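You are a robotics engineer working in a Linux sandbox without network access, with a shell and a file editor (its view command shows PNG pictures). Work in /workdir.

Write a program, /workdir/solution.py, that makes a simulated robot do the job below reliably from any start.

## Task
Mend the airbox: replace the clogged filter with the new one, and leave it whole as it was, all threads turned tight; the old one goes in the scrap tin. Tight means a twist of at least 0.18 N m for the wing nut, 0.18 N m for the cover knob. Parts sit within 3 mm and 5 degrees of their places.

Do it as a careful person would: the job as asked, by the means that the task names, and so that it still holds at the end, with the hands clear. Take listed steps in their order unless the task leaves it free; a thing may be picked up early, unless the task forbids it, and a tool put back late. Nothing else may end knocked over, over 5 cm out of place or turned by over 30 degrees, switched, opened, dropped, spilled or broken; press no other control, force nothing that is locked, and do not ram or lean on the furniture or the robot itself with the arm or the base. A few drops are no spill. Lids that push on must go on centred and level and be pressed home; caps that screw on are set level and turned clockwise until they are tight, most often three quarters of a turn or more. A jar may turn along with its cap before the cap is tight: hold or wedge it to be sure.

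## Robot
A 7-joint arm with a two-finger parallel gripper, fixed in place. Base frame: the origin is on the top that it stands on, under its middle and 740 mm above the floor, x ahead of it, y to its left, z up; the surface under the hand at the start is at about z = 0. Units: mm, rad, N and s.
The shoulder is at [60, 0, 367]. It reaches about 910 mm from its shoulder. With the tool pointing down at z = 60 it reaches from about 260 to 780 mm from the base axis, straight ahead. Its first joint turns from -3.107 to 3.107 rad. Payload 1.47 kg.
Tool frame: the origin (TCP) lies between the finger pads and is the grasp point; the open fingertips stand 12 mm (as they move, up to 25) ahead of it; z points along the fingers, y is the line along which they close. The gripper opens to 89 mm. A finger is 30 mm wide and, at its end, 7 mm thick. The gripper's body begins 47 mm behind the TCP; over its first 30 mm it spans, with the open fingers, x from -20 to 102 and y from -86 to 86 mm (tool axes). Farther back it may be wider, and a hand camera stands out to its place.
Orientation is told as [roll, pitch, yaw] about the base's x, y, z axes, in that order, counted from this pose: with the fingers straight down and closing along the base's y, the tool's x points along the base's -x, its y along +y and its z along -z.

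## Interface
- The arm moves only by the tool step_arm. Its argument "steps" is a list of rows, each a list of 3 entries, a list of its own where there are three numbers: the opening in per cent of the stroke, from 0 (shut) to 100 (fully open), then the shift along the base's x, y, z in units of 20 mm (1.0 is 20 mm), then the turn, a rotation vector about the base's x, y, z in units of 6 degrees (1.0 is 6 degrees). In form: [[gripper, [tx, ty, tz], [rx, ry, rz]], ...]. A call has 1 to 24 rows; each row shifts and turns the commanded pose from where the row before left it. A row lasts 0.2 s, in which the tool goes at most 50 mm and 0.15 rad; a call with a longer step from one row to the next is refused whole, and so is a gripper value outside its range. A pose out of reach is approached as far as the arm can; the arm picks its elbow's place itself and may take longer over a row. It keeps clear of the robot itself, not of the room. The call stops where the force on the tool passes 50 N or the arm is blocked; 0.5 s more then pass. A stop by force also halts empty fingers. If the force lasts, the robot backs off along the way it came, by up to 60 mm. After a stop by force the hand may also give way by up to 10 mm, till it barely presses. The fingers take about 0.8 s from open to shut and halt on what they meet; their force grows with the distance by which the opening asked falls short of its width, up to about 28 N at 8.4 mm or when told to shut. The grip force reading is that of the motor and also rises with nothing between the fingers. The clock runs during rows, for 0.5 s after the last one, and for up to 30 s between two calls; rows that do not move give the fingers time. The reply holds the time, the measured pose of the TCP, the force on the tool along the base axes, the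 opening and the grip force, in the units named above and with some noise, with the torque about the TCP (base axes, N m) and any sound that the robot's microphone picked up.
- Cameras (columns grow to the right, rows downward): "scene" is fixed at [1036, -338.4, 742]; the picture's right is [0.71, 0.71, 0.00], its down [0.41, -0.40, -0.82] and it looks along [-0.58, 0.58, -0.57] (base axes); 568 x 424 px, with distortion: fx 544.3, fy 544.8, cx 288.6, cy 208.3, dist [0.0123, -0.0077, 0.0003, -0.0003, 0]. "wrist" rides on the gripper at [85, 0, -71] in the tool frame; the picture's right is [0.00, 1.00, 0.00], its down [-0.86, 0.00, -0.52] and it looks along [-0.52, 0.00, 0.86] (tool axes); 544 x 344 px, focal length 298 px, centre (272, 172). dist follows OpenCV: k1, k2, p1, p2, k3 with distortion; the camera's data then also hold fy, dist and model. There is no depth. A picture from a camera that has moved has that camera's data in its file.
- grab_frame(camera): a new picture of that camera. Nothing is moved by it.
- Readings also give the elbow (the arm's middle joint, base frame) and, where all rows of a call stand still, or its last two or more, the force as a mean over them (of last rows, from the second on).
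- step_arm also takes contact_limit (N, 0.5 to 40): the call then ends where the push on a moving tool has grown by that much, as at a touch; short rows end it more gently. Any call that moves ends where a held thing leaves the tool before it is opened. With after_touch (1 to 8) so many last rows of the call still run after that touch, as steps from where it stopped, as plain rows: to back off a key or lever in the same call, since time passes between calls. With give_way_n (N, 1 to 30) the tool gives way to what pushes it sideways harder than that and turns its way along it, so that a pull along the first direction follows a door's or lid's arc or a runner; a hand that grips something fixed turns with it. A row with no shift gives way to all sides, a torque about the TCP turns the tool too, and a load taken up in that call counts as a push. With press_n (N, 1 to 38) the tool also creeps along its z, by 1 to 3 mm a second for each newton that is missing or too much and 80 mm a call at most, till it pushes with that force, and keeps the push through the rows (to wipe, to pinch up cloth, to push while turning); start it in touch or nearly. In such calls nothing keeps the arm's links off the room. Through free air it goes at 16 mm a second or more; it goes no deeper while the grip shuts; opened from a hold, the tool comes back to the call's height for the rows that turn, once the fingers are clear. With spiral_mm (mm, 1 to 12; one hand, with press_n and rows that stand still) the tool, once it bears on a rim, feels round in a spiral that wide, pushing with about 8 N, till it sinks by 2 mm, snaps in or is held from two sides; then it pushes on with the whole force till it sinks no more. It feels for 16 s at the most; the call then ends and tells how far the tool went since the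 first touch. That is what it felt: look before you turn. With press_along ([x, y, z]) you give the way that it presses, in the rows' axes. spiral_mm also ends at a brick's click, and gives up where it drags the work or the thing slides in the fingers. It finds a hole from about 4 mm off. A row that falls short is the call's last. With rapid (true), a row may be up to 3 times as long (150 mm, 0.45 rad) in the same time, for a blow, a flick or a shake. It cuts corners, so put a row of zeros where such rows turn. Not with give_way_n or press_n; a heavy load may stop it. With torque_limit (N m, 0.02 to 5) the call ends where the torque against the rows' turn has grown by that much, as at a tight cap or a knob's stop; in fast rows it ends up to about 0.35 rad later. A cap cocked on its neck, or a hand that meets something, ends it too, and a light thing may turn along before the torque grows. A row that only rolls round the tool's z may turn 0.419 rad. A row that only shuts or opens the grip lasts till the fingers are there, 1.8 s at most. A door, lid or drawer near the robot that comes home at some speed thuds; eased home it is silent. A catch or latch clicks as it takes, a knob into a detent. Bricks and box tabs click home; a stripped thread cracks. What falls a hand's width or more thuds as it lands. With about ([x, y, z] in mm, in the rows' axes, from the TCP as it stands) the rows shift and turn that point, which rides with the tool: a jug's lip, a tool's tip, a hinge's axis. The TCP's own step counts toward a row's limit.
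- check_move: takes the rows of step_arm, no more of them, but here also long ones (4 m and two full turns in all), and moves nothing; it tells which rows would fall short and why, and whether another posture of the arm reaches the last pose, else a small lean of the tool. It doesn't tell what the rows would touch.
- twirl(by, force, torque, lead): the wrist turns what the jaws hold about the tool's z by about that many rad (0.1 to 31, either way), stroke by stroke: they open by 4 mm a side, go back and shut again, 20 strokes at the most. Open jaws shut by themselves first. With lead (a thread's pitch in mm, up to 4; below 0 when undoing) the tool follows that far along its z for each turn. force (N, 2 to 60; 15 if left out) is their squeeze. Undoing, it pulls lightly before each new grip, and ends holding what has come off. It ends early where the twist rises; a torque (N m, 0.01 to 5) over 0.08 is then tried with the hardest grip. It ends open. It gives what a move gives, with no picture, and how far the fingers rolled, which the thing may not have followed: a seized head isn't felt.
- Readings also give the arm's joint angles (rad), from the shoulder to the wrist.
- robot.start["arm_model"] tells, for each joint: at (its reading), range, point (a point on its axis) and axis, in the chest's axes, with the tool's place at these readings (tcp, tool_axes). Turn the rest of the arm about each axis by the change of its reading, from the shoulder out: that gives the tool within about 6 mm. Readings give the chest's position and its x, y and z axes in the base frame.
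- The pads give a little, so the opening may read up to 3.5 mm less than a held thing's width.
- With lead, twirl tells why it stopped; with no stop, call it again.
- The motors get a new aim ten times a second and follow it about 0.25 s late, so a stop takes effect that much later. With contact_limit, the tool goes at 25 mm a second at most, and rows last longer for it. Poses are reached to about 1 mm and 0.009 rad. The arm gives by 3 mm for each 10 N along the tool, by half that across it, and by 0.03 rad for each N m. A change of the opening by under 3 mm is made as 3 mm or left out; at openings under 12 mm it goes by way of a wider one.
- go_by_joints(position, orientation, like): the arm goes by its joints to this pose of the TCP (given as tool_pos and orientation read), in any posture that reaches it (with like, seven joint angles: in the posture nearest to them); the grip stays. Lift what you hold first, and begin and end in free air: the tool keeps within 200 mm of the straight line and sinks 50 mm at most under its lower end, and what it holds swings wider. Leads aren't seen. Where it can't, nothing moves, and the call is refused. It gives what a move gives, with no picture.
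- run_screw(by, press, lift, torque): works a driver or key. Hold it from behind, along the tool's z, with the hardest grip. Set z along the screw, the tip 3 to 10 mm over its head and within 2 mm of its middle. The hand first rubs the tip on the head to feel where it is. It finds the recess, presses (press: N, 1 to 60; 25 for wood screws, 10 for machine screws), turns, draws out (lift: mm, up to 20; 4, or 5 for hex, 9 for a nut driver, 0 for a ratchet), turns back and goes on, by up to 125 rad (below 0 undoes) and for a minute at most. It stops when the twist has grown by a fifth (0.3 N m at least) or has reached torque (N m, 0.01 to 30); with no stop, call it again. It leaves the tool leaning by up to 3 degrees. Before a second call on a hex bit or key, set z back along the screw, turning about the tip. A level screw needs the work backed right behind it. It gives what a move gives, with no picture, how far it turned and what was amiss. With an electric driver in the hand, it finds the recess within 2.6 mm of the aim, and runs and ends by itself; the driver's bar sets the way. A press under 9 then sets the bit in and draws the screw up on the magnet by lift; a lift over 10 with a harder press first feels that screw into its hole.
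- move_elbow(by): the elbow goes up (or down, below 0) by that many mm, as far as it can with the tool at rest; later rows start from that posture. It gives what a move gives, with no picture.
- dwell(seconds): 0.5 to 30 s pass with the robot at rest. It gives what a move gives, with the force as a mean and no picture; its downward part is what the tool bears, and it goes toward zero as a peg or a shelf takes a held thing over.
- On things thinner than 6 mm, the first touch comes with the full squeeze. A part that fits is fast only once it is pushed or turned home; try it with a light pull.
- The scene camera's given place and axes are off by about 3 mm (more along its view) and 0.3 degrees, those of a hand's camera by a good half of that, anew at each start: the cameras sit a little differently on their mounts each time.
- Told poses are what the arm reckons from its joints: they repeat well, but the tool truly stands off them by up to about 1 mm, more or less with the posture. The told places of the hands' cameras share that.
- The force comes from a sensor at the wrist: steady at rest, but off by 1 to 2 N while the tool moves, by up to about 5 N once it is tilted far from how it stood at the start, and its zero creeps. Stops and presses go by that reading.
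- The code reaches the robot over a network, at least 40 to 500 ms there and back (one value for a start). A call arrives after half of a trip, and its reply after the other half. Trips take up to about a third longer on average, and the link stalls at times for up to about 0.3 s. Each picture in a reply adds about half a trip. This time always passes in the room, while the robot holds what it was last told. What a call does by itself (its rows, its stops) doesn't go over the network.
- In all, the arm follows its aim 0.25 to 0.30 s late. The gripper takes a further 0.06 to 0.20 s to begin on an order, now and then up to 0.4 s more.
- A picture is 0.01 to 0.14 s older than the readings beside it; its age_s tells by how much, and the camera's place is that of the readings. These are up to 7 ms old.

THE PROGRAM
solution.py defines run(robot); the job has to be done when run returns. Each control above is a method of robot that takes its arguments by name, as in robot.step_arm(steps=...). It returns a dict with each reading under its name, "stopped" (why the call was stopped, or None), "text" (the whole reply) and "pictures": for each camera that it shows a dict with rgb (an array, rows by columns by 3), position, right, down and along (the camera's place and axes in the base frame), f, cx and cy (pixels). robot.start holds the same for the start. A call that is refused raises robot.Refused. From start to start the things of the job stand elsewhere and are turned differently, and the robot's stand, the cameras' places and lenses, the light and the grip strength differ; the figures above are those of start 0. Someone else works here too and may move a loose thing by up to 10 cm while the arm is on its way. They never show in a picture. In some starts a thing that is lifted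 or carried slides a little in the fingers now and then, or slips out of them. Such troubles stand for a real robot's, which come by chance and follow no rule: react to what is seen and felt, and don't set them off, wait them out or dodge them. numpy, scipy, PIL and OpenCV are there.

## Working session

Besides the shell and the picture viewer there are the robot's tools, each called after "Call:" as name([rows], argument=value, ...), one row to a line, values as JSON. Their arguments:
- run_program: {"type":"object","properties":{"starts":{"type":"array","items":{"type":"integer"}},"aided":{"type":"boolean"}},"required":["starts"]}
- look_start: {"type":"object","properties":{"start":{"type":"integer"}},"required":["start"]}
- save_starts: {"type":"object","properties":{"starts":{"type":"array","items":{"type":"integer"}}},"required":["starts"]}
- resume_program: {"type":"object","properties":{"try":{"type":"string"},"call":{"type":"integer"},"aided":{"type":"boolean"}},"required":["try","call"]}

Start 0 reads:
clock: 0.0
tool_pos: [366.4, 138.1, 386.4]
orientation: [0.0, 0.0, 0.0]
contact_force: [0.0, 0.0, 0.0]
wrist_torque: [0.0, 0.0, 0.0]
width: 88.7
grip_force: 0.0
joint angles: [1.154, -0.6, -0.572, 2.316, -0.319, 1.358, -2.407]
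elbow: [34.3, -129.8, 633.9]
chest position: [0.0, 0.1, 366.8]
chest axes: [[1.0, 0.0, 0.0], [0.0, 1.0, 0.0], [0.0, 0.0, 1.0]]
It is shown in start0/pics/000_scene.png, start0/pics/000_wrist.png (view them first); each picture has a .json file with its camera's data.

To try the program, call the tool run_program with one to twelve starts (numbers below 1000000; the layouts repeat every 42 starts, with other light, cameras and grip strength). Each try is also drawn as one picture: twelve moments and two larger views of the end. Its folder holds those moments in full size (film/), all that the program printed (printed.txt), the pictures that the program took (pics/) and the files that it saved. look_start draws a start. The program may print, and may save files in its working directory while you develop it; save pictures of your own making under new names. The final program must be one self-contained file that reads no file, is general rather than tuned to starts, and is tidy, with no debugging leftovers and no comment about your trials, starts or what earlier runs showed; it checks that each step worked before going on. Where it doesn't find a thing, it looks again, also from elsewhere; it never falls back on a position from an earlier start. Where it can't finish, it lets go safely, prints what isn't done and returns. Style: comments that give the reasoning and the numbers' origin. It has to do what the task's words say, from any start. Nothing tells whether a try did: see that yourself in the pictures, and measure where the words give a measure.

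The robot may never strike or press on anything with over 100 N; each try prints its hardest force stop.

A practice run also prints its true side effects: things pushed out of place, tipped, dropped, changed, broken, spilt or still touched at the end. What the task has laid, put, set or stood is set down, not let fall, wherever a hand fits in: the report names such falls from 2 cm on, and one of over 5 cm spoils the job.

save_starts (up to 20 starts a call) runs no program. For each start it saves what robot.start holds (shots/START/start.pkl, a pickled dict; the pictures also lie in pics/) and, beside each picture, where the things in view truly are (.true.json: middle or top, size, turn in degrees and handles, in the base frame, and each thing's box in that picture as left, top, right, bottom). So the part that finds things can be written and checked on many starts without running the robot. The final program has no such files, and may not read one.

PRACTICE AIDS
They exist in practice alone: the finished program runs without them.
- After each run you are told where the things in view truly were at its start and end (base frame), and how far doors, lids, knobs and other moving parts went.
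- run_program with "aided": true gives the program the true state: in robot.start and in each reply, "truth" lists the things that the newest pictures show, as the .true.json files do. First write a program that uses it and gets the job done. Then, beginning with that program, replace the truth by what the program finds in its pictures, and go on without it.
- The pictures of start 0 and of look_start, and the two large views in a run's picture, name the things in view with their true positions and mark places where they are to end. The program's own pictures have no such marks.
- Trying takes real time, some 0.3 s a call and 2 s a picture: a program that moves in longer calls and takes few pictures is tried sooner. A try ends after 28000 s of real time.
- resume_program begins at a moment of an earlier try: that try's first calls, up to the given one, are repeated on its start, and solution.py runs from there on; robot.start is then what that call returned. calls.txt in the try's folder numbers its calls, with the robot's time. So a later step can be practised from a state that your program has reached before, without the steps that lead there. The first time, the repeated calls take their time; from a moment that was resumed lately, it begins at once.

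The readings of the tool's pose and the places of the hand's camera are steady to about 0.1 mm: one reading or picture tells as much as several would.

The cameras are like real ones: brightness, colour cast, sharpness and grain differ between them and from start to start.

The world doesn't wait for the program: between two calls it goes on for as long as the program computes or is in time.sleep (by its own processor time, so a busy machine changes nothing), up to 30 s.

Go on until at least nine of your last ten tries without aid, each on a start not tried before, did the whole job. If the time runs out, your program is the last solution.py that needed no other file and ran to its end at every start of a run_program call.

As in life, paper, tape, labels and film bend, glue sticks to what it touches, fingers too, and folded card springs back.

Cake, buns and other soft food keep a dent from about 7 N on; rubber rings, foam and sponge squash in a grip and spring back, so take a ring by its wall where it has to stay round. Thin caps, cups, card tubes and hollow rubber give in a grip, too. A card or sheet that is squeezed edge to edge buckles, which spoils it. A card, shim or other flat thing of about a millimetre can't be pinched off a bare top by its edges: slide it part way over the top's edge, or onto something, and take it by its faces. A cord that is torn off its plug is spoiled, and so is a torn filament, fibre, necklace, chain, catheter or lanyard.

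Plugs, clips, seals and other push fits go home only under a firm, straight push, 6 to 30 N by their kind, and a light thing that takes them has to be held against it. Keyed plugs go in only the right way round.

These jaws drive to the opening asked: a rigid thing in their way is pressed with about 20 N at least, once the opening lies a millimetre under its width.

```bash
cd /workdir; ls -laR . | head -50; cat start0/pics/*.json; nproc; free -g; python3 -V; pip list 2>/dev/null
```

```text
.:
total 16
drwxr-xr-x  4 agent agent 4096 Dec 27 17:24 .
drwxr-xr-x 22 root  root  4096 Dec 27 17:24 ..
drwxr-xr-x  2 agent agent 4096 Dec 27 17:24 pics
drwxr-xr-x  3 agent agent 4096 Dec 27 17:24 start0

./pics:
total 8
drwxr-xr-x 2 agent agent 4096 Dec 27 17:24 .
drwxr-xr-x 4 agent agent 4096 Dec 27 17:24 ..

./start0:
total 12
drwxr-xr-x 3 agent agent 4096 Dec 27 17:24 .
drwxr-xr-x 4 agent agent 4096 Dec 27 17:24 ..
drwxr-xr-x 2 agent agent 4096 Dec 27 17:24 pics

./start0/pics:
total 604
drwxr-xr-x 2 agent agent   4096 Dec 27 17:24 .
drwxr-xr-x 3 agent agent   4096 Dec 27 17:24 ..
-rw-r--r-- 1 agent agent    275 Jan  1  1970 000_scene.json
-rw-r--r-- 1 agent agent 347056 Jan  1  1970 000_scene.png
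-rw-r--r-- 1 agent agent    194 Jan  1  1970 000_wrist.json
-rw-r--r-- 1 agent agent 250255 Jan  1  1970 000_wrist.png
{"position": [1036.0, -338.4, 742.0], "right": [0.7053, 0.7089, 0.0], "down": [0.4064, -0.4043, -0.8194], "along": [-0.5809, 0.5779, -0.5733], "f": 544.3, "cx": 288.6, "cy": 208.3, "fy": 544.8, "dist": [0.0123, -0.0077, 0.0003, -0.0003, 0], "model": "radial", "age_s": 0.035}{"position": [280.5, 137.6, 458.2], "right": [-0.0008, 1.0, -0.0012], "down": [0.8553, 0.0013, 0.5183], "along": [0.5183, -0.0006, -0.8553], "f": 298.0, "cx": 272.0, "cy": 172.0, "age_s": 0.029}2
               total        used        free      shared  buff/cache   available
Mem:               3           0           3           0           0           3
Swap:              0           0           0
Python 3.13.15
```

View /workdir/start0/pics/000_scene.png

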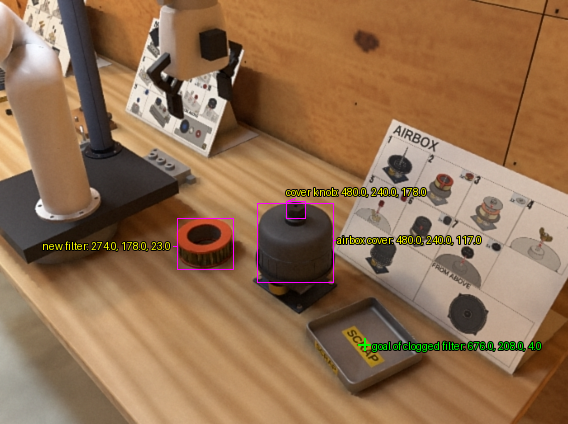

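View /workdir/start0/pics/000_wrist.png

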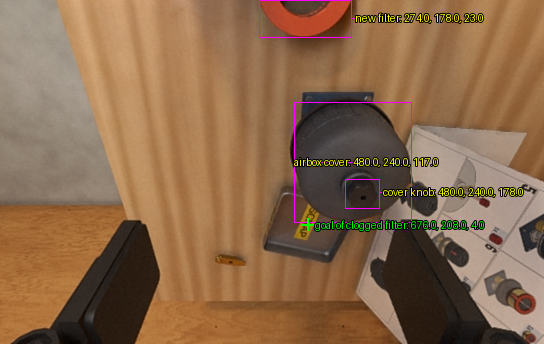

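Call:
save_starts(starts=[0,1,2,3,4,5,6,7,8,9,10,11,12,13,14,15,16,17,18,19])

```text
shots/0: start.pkl, pics/000_scene.true.json, pics/000_wrist.true.json
shots/1: start.pkl, pics/000_scene.true.json, pics/000_wrist.true.json
shots/2: start.pkl, pics/000_scene.true.json, pics/000_wrist.true.json
shots/3: start.pkl, pics/000_scene.true.json, pics/000_wrist.true.json
shots/4: start.pkl, pics/000_scene.true.json, pics/000_wrist.true.json
shots/5: start.pkl, pics/000_scene.true.json, pics/000_wrist.true.json
shots/6: start.pkl, pics/000_scene.true.json, pics/000_wrist.true.json
shots/7: start.pkl, pics/000_scene.true.json, pics/000_wrist.true.json
shots/8: start.pkl, pics/000_scene.true.json, pics/000_wrist.true.json
shots/9: start.pkl, pics/000_scene.true.json, pics/000_wrist.true.json
shots/10: start.pkl, pics/000_scene.true.json, pics/000_wrist.true.json
shots/11: start.pkl, pics/000_scene.true.json, pics/000_wrist.true.json
shots/12: start.pkl, pics/000_scene.true.json, pics/000_wrist.true.json
shots/13: start.pkl, pics/000_scene.true.json, pics/000_wrist.true.json
shots/14: start.pkl, pics/000_scene.true.json, pics/000_wrist.true.json
shots/15: start.pkl, pics/000_scene.true.json, pics/000_wrist.true.json
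shots/16: start.pkl, pics/000_scene.true.json, pics/000_wrist.true.json
shots/17: start.pkl, pics/000_scene.true.json, pics/000_wrist.true.json
shots/18: start.pkl, pics/000_scene.true.json, pics/000_wrist.true.json
shots/19: start.pkl, pics/000_scene.true.json, pics/000_wrist.true.json
```

```bash
cd /workdir; python3 -c "
import cv2, numpy, scipy, PIL
print(cv2.__version__, numpy.__version__, scipy.__version__, PIL.__version__)
im=cv2.imread('start0/pics/000_scene.png')
c=im[110:380,330:568]
cv2.imwrite('/tmp/a.png',cv2.resize(c,None,fx=4,fy=4,interpolation=cv2.INTER_CUBIC))
"; python3 -c "import matplotlib; print(matplotlib.__version__)"; python3 -c "import torch"; python3 -c "import sklearn"; which gcc g++ cc
```

```text
4.12.0 2.3.5 1.16.1 12.3.0Traceback (most recent call last):
  File "<string>", line 1, in <module>
    import matplotlib; print(matplotlib.__version__)
    ^^^^^^^^^^^^^^^^^
ModuleNotFoundError: No module named 'matplotlib'
Traceback (most recent call last):
  File "<string>", line 1, in <module>
    import torch
ModuleNotFoundError: No module named 'torch'
Traceback (most recent call last):
  File "<string>", line 1, in <module>
    import sklearn
ModuleNotFoundError: No module named 'sklearn'
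which: no gcc in (/usr/local/sbin:/usr/local/bin:/usr/sbin:/usr/bin:/sbin:/bin)
which: no g++ in (/usr/local/sbin:/usr/local/bin:/usr/sbin:/usr/bin:/sbin:/bin)
which: no cc in (/usr/local/sbin:/usr/local/bin:/usr/sbin:/usr/bin:/sbin:/bin)
```

View /tmp/a.png

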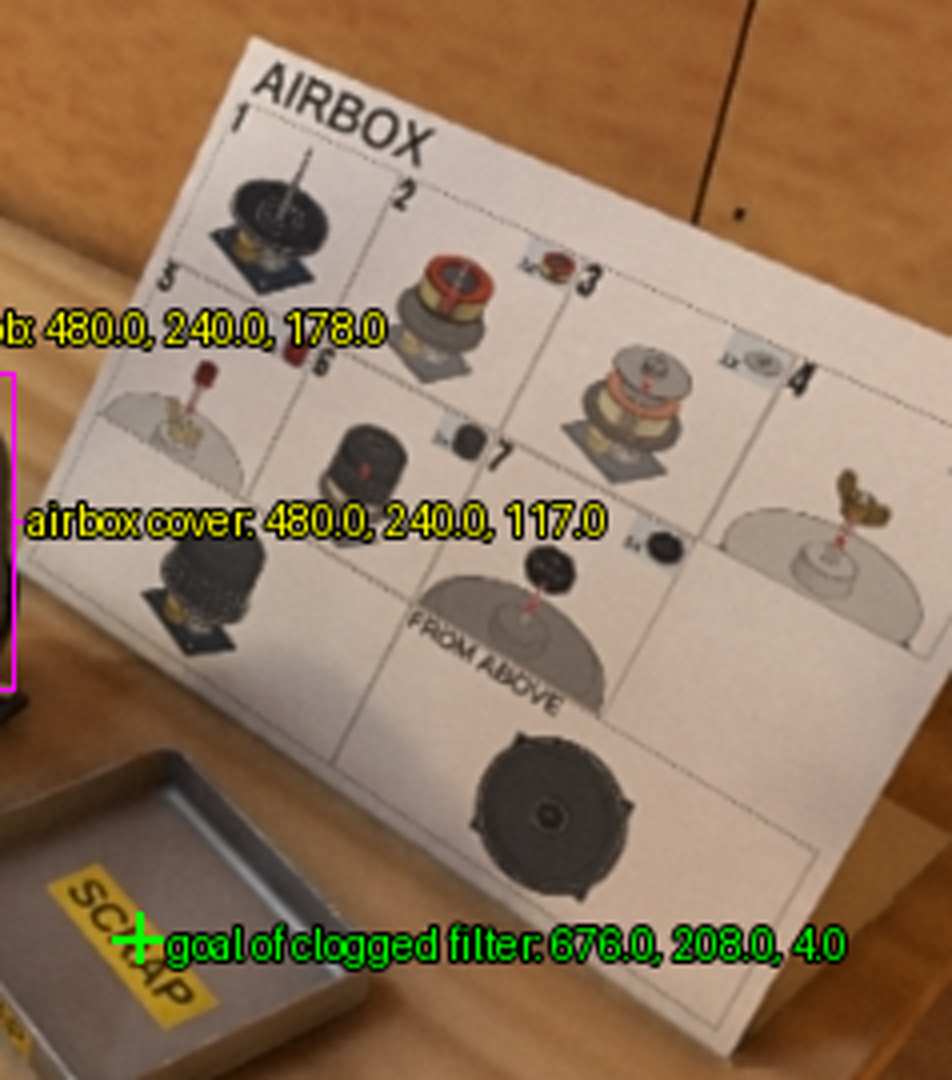

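Call:
save_starts(starts=[20,21,22,23,24,25,26,27,28,29])

```text
shots/20: start.pkl, pics/000_scene.true.json, pics/000_wrist.true.json
shots/21: start.pkl, pics/000_scene.true.json, pics/000_wrist.true.json
shots/22: start.pkl, pics/000_scene.true.json, pics/000_wrist.true.json
shots/23: start.pkl, pics/000_scene.true.json, pics/000_wrist.true.json
shots/24: start.pkl, pics/000_scene.true.json, pics/000_wrist.true.json
shots/25: start.pkl, pics/000_scene.true.json, pics/000_wrist.true.json
shots/26: start.pkl, pics/000_scene.true.json, pics/000_wrist.true.json
shots/27: start.pkl, pics/000_scene.true.json, pics/000_wrist.true.json
shots/28: start.pkl, pics/000_scene.true.json, pics/000_wrist.true.json
shots/29: start.pkl, pics/000_scene.true.json, pics/000_wrist.true.json
```

```bash
cd /workdir; ls shots/0 shots/0/pics; cat shots/0/pics/*.true.json; python3 -c "
import pickle
d=pickle.load(open('shots/0/start.pkl','rb'))
for k,v in d.items():
    if k=='pictures':
        for c,p in v.items(): print(c,{a:(b if a!='rgb' else b.shape) for a,b in p.items()})
    else: print(k,repr(v))
"
```

```text
shots/0:
pics
start.pkl

shots/0/pics:
000_scene.json
000_scene.png
000_scene.true.json
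000_wrist.json
000_wrist.png
000_wrist.true.json
{"time_s": 0.0, "things": [{"name": "new filter", "centre": [274.0, 178.0, 23.0], "size": [116.0, 116.0, 46.0], "yaw": -163.0, "tilt": 0, "foot_top_z": [0.0, 46.0], "box": [177, 218, 233, 269]}, {"name": "airbox cover", "centre": [480.0, 240.0, 117.0], "size": [140.0, 140.0, 103.0], "yaw": 0.0, "tilt": 0, "foot_top_z": [66.0, 169.0], "box": [257, 203, 333, 282]}, {"name": "cover knob", "centre": [480.0, 240.0, 178.0], "size": [34.0, 34.0, 19.0], "yaw": 0.0, "tilt": 0, "foot_top_z": [169.0, 188.0], "box": [286, 201, 305, 218]}, {"name": "air scrap", "top": [676.0, 208.0, 4.0], "size": [144.0, 144.0], "yaw": -16.0}]}{"time_s": 0.0, "things": [{"name": "new filter", "centre": [274.0, 178.0, 23.0], "size": [116.0, 116.0, 46.0], "yaw": -163.0, "tilt": 0, "foot_top_z": [0.0, 46.0], "box": [259, 0, 351, 37]}, {"name": "airbox cover", "centre": [480.0, 240.0, 117.0], "size": [140.0, 140.0, 103.0], "yaw": 0.0, "tilt": 0, "foot_top_z": [66.0, 169.0], "box": [294, 102, 411, 222]}, {"name": "cover knob", "centre": [480.0, 240.0, 178.0], "size": [34.0, 34.0, 19.0], "yaw": 0.0, "tilt": 0, "foot_top_z": [169.0, 188.0], "box": [345, 179, 379, 208]}, {"name": "air scrap", "top": [676.0, 208.0, 4.0], "size": [144.0, 144.0], "yaw": -16.0}]}stopped None
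text 'clock: 0.0\ntool_pos: [366.4, 138.1, 386.4]\norientation: [0.0, 0.0, 0.0]\ncontact_force: [0.0, 0.0, 0.0]\nwrist_torque: [0.0, 0.0, 0.0]\nwidth: 88.7\ngrip_force: 0.0\njoint angles: [1.154, -0.6, -0.572, 2.316, -0.319, 1.358, -2.407]\nelbow: [34.3, -129.8, 633.9]\nchest position: [0.0, 0.1, 366.8]\nchest axes: [[1.0, 0.0, 0.0], [0.0, 1.0, 0.0], [0.0, 0.0, 1.0]]'
clock 0.0
tool_pos [366.4, 138.1, 386.4]
orientation [0.0, 0.0, 0.0]
contact_force [0.0, 0.0, 0.0]
wrist_torque [0.0, 0.0, 0.0]
width 88.7
grip_force 0.0
joint angles [1.154, -0.6, -0.572, 2.316, -0.319, 1.358, -2.407]
elbow [34.3, -129.8, 633.9]
chest position [0.0, 0.1, 366.8]
chest axes [[1.0, 0.0, 0.0], [0.0, 1.0, 0.0], [0.0, 0.0, 1.0]]
scene {'position': array([1036. , -338.4,  742. ]), 'right': array([0.7053, 0.7089, 0.    ]), 'down': array([ 0.4064, -0.4043, -0.8194]), 'along': array([-0.5809,  0.5779, -0.5733]), 'f': 544.3, 'cx': 288.6, 'cy': 208.3, 'fy': 544.8, 'dist': array([ 0.0123, -0.0077,  0.0003, -0.0003,  0.    ]), 'model': 'radial', 'age_s': 0.035, 'rgb': (424, 568, 3)}
wrist {'position': array([280.5, 137.6, 458.2]), 'right': array([-8.0e-04,  1.0e+00, -1.2e-03]), 'down': array([0.8553, 0.0013, 0.5183]), 'along': array([ 5.183e-01, -6.000e-04, -8.553e-01]), 'f': 298.0, 'cx': 272.0, 'cy': 172.0, 'age_s': 0.029, 'rgb': (344, 544, 3)}
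arm_model {'at': [1.15436, -0.60057, -0.57247, 2.31675, -0.31922, 1.35839, -2.40663], 'range': [[-3.05433, 3.05433], [-2.02458, 2.05949], [-3.05433, 3.05433], [-0.05236, 3.15905], [-3.05433, 3.05433], [-1.65806, 3.10669], [-3.05433, 3.05433]], 'point': [[60.0, 0.0, 0.0], [60.0, 0.0, 0.0], [-7.0, -151.4, 241.8], [33.7, -129.6, 266.7], [309.9, 87.3, 266.4], [309.9, 87.3, 266.4], [366.3, 138.2, 169.4]], 'axis': [[0.0, 0.0, 1.0], [-0.9145, 0.4046, 0.0], [-0.2286, -0.5168, 0.825], [-0.5878, 0.7488, 0.3062], [0.7251, 0.6555, -0.211], [-0.6707, 0.7417, -0.0006], [0.0003, -0.0005, -1.0]], 'slides': [False, False, False, False, False, False, False], 'tcp': [366.3, 138.1, 19.6], 'tool_axes': [[-1.0, -0.0003, -0.0003], [-0.0003, 1.0, -0.0005], [0.0003, -0.0005, -1.0]]}
```

```bash
cd /workdir; mkdir -p dev; cat > dev/mont.py <<'E'
import cv2, sys, numpy as np
def mont(ims, cols, out, scale=1.0, labels=None):
    h=max(i.shape[0] for i in ims); w=max(i.shape[1] for i in ims)
    rows=(len(ims)+cols-1)//cols
    M=np.zeros((rows*h,cols*w,3),np.uint8)
    for k,i in enumerate(ims):
        r,c=divmod(k,cols)
        i=i.copy()
        if i.ndim==2: i=cv2.cvtColor(i,cv2.COLOR_GRAY2BGR)
        if labels: cv2.putText(i,str(labels[k]),(4,18),0,0.6,(0,255,0),2)
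        M[r*h:r*h+i.shape[0],c*w:c*w+i.shape[1]]=i
    if scale!=1: M=cv2.resize(M,None,fx=scale,fy=scale,interpolation=cv2.INTER_AREA if scale<1 else cv2.INTER_CUBIC)
    cv2.imwrite(out,M)
if __name__=='__main__':
    out=sys.argv[1]; cols=int(sys.argv[2]); sc=float(sys.argv[3])
    fs=sys.argv[4:]
    mont([cv2.imread(f) for f in fs],cols,out,sc,[f.split('/')[-1][:-4] for f in fs])
E
python3 - <<'E'
import sys; sys.path.insert(0,'dev')
from mont import *
import json,pickle
for a in (0,12):
    mont([cv2.imread(f'shots/{i}/pics/000_scene.png') for i in range(a,a+12)],3,f'/tmp/s{a}.png',1,list(range(a,a+12)))
for i in range(30):
    d=pickle.load(open(f'shots/{i}/start.pkl','rb'))
    t={}
    for c in ('scene','wrist'):
        for x in json.load(open(f'shots/{i}/pics/000_{c}.true.json'))['things']: t[x['name']]=x
    print(i,d['tool_pos'],d['pictures']['scene']['position'],d['pictures']['wrist']['f'],' | '.join(f"{k[-5:]} {v.get('centre',v.get('top'))} {v['size']} {v['yaw']}" for k,v in t.items()).replace('.0',''))
E
```

```text
0 [366.4, 138.1, 386.4] [1036.  -338.4  742. ] 298.0 ilter [274, 178, 23] [116, 116, 46] -163 | cover [480, 240, 117] [140, 140, 103] 0 |  knob [480, 240, 178] [34, 34, 19] 0 | scrap [676, 208, 4] [144, 144] -16
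1 [122.3, -384.1, 432.5] [ -126.5 -1107.6   866.4] 298.0 ilter [144, -488, 23] [116, 116, 46] 30 | cover [290, -630, 117] [140, 140, 103] -90 |  knob [290, -630, 178] [34, 34, 19] -90 | scrap [200, -789, 4] [144, 144] -122
2 [380.6, -143.5, 385.4] [1072.5 -253.5  783.9] 298.0 ilter [304, 142, 23] [116, 116, 46] 132 | cover [480, 240, 117] [140, 140, 103] 0 |  knob [480, 240, 178] [34, 34, 19] 0 | scrap [688, 250, 4] [144, 144] 11
3 [432.4, -62.2, 408.6] [  15.5 -151.4  852.2] 298.0 ilter [325, 261, 23] [116, 116, 46] -137 | cover [480, 290, 117] [140, 140, 103] 0 |  knob [480, 290, 178] [34, 34, 19] 0 | scrap [715, 303, 4] [144, 144] -8
4 [187.1, 355.0, 446.2] [ 950.6 -120.6  859.5] 298.0 ilter [250, 249, 23] [116, 116, 46] 149 | cover [430, 240, 117] [140, 140, 103] 0 |  knob [430, 240, 178] [34, 34, 19] 0 | scrap [637, 239, 4] [144, 144] -22
5 [407.0, 18.5, 403.3] [-198.5 -141.5  714.4] 298.0 ilter [275, 377, 23] [116, 116, 46] -6 | cover [430, 290, 117] [140, 140, 103] 0 |  knob [430, 290, 178] [34, 34, 19] 0 | scrap [530, 159, 4] [144, 144] 16 | p tin [530, 159, 14] [150, 150, 28] 16
6 [385.0, -201.3, 382.2] [-226.   -80.8  902.5] 298.0 ilter [219, -344, 23] [116, 116, 46] 175 | cover [290, -530, 117] [140, 140, 103] -90 |  knob [290, -530, 178] [34, 34, 19] -90 | scrap [282, -784, 4] [144, 144] -68 |  plug [258, -95, 9] [16, 16, 18] -90 | cover [345, 0, 23] [175, 76, 45] -90 |  seal [258, -40, 4] [24, 24, 8] -90
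7 [346.9, 174.9, 387.0] [898.6 533.4 808.8] 298.0 ilter [59, 394, 23] [116, 116, 46] 141 | cover [170, 509, 117] [140, 140, 103] 45 |  knob [170, 509, 178] [34, 34, 19] 45 | scrap [367, 640, 4] [144, 144] 36
8 [254.4, 411.6, 433.5] [ 920.  -130.9  889.4] 298.0 ilter [306, 186, 23] [116, 116, 46] 4 | cover [480, 240, 117] [140, 140, 103] 0 |  knob [480, 240, 178] [34, 34, 19] 0 | scrap [653, 231, 4] [144, 144] -9
9 [405.4, 238.4, 450.6] [926.2 -84.5 880.9] 298.0 ilter [262, 260, 23] [116, 116, 46] -122 | cover [430, 290, 117] [140, 140, 103] 0 |  knob [430, 290, 178] [34, 34, 19] 0 | scrap [664, 269, 4] [144, 144] -37
10 [11.2, 488.1, 374.9] [791.  640.2 842.2] 298.0 ilter [28, 355, 23] [116, 116, 46] -115 | cover [99, 509, 117] [140, 140, 103] 45 |  knob [99, 509, 178] [34, 34, 19] 45 | scrap [277, 637, 4] [144, 144] 44 | aflet [44, 808, 133] [420, 193, 265] 47
11 [438.0, -6.6, 434.3] [ 957.4 -273.   748.4] 298.0 ilter [198, 247, 23] [116, 116, 46] 12 | cover [380, 240, 117] [140, 140, 103] 0 |  knob [380, 240, 178] [34, 34, 19] 0 | scrap [600, 207, 4] [144, 144] 17
12 [333.8, 416.7, 455.3] [ -39.2 -399.   678.1] 298.0 ilter [341, 79, 23] [116, 116, 46] -121 | cover [380, 240, 117] [140, 140, 103] 0 |  knob [380, 240, 178] [34, 34, 19] 0 | scrap [616, 203, 4] [144, 144] -14 | aflet [523, 485, 133] [420, 193, 265] 10
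13 [471.6, 249.5, 384.6] [1005.6 -232.4  687.1] 298.0 ilter [269, 189, 23] [116, 116, 46] 109 | cover [430, 290, 117] [140, 140, 103] 0 |  knob [430, 290, 178] [34, 34, 19] 0 | scrap [617, 279, 4] [144, 144] 6 | aflet [502, 523, 133] [420, 193, 265] -9 | p tin [617, 279, 14] [150, 150, 28] 6
14 [414.7, 242.0, 453.0] [400.  500.  803.5] 298.0 ilter [187, 255, 23] [116, 116, 46] -98 | cover [380, 290, 117] [140, 140, 103] 0 |  knob [380, 290, 178] [34, 34, 19] 0 | scrap [629, 290, 4] [144, 144] -1
15 [348.2, 405.0, 438.7] [924.  743.4 855.4] 298.0 ilter [248, 366, 23] [116, 116, 46] 88 | cover [241, 580, 117] [140, 140, 103] 45 |  knob [241, 580, 178] [34, 34, 19] 45 | scrap [449, 584, 4] [144, 144] 32
16 [203.7, 316.0, 424.2] [ 872.7 -185.1  894.5] 298.0 ilter [248, 241, 23] [116, 116, 46] 20 | cover [430, 290, 117] [140, 140, 103] 0 |  knob [430, 290, 178] [34, 34, 19] 0 | scrap [611, 258, 4] [144, 144] 1
17 [221.2, 407.1, 435.6] [1078.6 -134.   816.9] 298.0 ilter [333, 183, 23] [116, 116, 46] 1 | cover [480, 290, 117] [140, 140, 103] 0 |  knob [480, 290, 178] [34, 34, 19] 0 | scrap [683, 276, 4] [144, 144] 26
18 [384.4, -258.2, 381.8] [-232.     4.8  751.6] 298.0 ilter [186, -423, 23] [116, 116, 46] 39 | cover [290, -530, 117] [140, 140, 103] -90 |  knob [290, -530, 178] [34, 34, 19] -90 | scrap [255, -741, 4] [144, 144] -112 | aflet [521, -552, 133] [420, 193, 265] -95 | cover [345, 0, 23] [175, 76, 45] -90
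19 [398.4, 199.3, 426.6] [1009.5 -332.  1117. ] 298.0 ilter [271, 253, 23] [116, 116, 46] -14 | cover [430, 290, 117] [140, 140, 103] 0 |  knob [430, 290, 178] [34, 34, 19] 0 | scrap [614, 336, 4] [144, 144] 2
20 [185.7, 355.5, 451.1] [ 720.8 -163.7  903.5] 298.0 ilter [197, 188, 23] [116, 116, 46] 133 | cover [330, 290, 117] [140, 140, 103] 0 |  knob [330, 290, 178] [34, 34, 19] 0 | scrap [452, 140, 4] [144, 144] -33 | aflet [367, 542, 133] [420, 193, 265] -1
21 [387.5, 55.0, 441.0] [ 579.9 -747.2  913.3] 298.0 ilter [271, -87, 23] [116, 116, 46] 174 | cover [474, -63, 117] [140, 140, 103] -45 |  knob [474, -63, 178] [34, 34, 19] -45 | scrap [658, -209, 4] [144, 144] -17
22 [391.6, -21.8, 365.5] [ 898.  -363.1  842. ] 298.0 ilter [288, 80, 23] [116, 116, 46] -105 | cover [480, 240, 117] [140, 140, 103] 0 |  knob [480, 240, 178] [34, 34, 19] 0 | scrap [723, 189, 4] [144, 144] 15
23 [381.9, 261.4, 398.3] [ 940.4 -212.9  842.5] 298.0 ilter [346, 84, 23] [116, 116, 46] 39 | cover [380, 240, 117] [140, 140, 103] 0 |  knob [380, 240, 178] [34, 34, 19] 0 | scrap [629, 202, 4] [144, 144] -21 | aflet [543, 483, 133] [420, 193, 265] -12
24 [441.4, -138.6, 381.3] [  97.8 -449.   770. ] 298.0 ilter [324, 97, 23] [116, 116, 46] 16 | cover [480, 240, 117] [140, 140, 103] 0 |  knob [480, 240, 178] [34, 34, 19] 0 | scrap [683, 199, 4] [144, 144] -17
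25 [210.2, 362.0, 375.7] [825.4 741.3 785. ] 298.0 ilter [60, 396, 23] [116, 116, 46] -77 | cover [170, 580, 117] [140, 140, 103] 45 |  knob [170, 580, 178] [34, 34, 19] 45 | scrap [303, 696, 4] [144, 144] 39
26 [363.1, 240.7, 446.8] [897.  436.3 911.7] 298.0 ilter [277, 306, 23] [116, 116, 46] 37 | cover [170, 509, 117] [140, 140, 103] 45 |  knob [170, 509, 178] [34, 34, 19] 45 | scrap [342, 625, 4] [144, 144] 53
27 [387.4, 47.6, 410.6] [ 433.3 -641.7  923.1] 298.0 ilter [233, 45, 23] [116, 116, 46] 121 | cover [403, -63, 117] [140, 140, 103] -45 |  knob [403, -63, 178] [34, 34, 19] -45 | scrap [543, -219, 4] [144, 144] -48
28 [245.8, 402.7, 425.0] [ 946.9 -151.7  755.4] 298.0 ilter [201, 154, 23] [116, 116, 46] 51 | cover [380, 240, 117] [140, 140, 103] 0 |  knob [380, 240, 178] [34, 34, 19] 0 | scrap [557, 162, 4] [144, 144] 14 | aflet [458, 462, 133] [420, 193, 265] 2
29 [428.2, 25.2, 409.2] [-52.6 -80.9 913.1] 298.0 ilter [189, 331, 23] [116, 116, 46] -27 | cover [380, 240, 117] [140, 140, 103] 0 |  knob [380, 240, 178] [34, 34, 19] 0 | scrap [599, 283, 4] [144, 144] 12
```

View /tmp/s0.png

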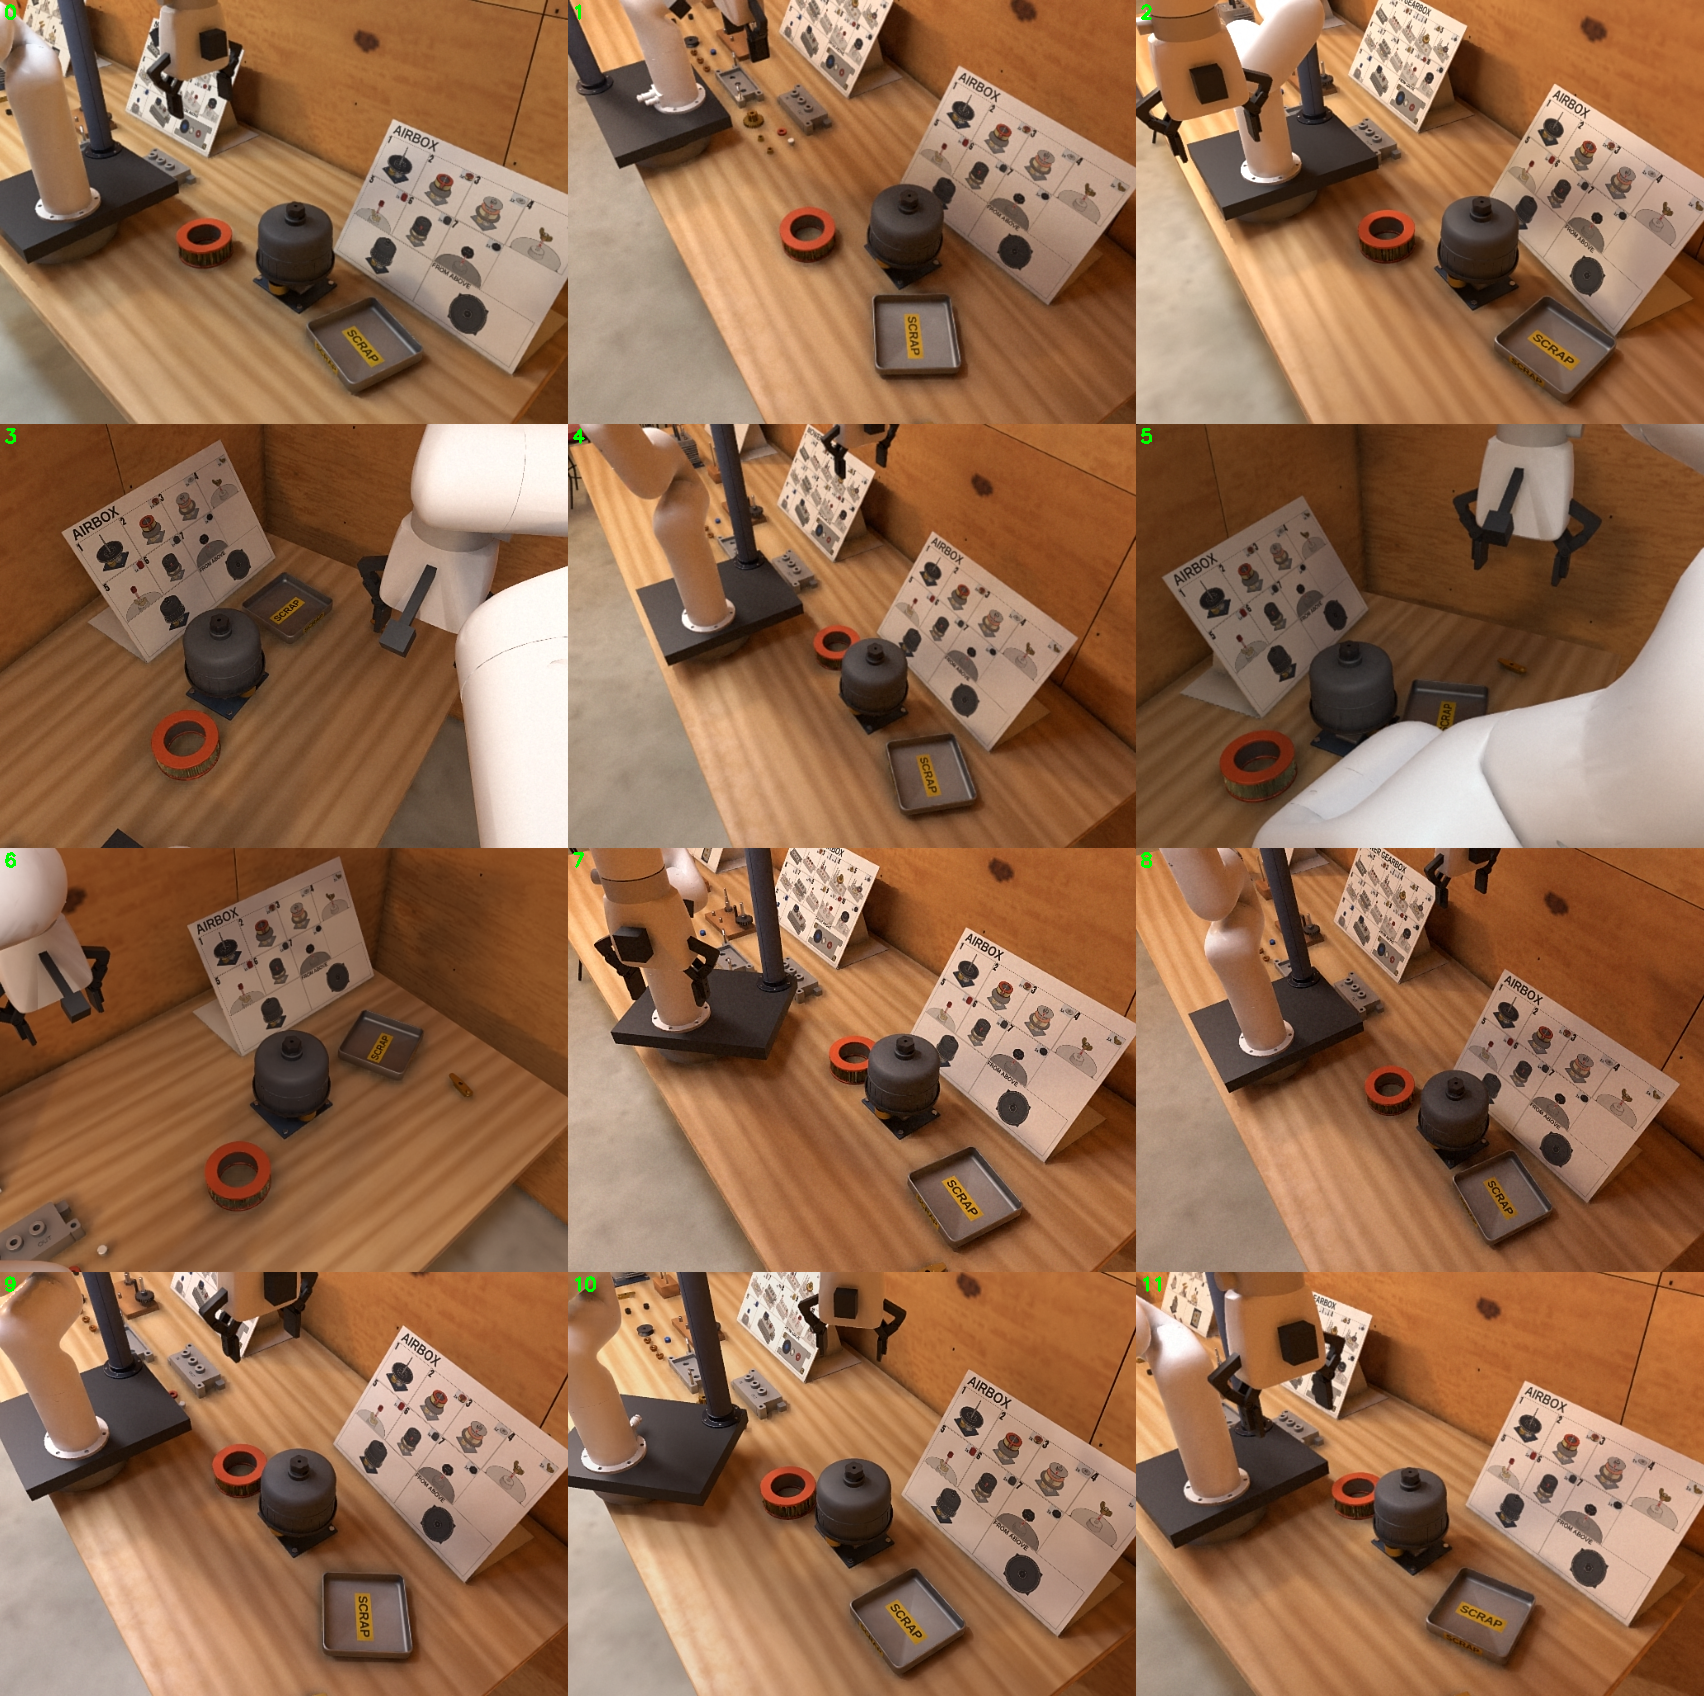

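```bash
cd /workdir; python3 - <<'E'
import sys; sys.path.insert(0,'dev')
from mont import *
mont([cv2.imread(f'shots/{i}/pics/000_wrist.png') for i in range(0,15)],3,f'/tmp/w0.png',1,list(range(0,15)))
mont([cv2.imread(f'shots/{i}/pics/000_scene.png') for i in range(12,30)],4,f'/tmp/s12.png',0.8,list(range(12,30)))
E
```

```text
(no output)
```

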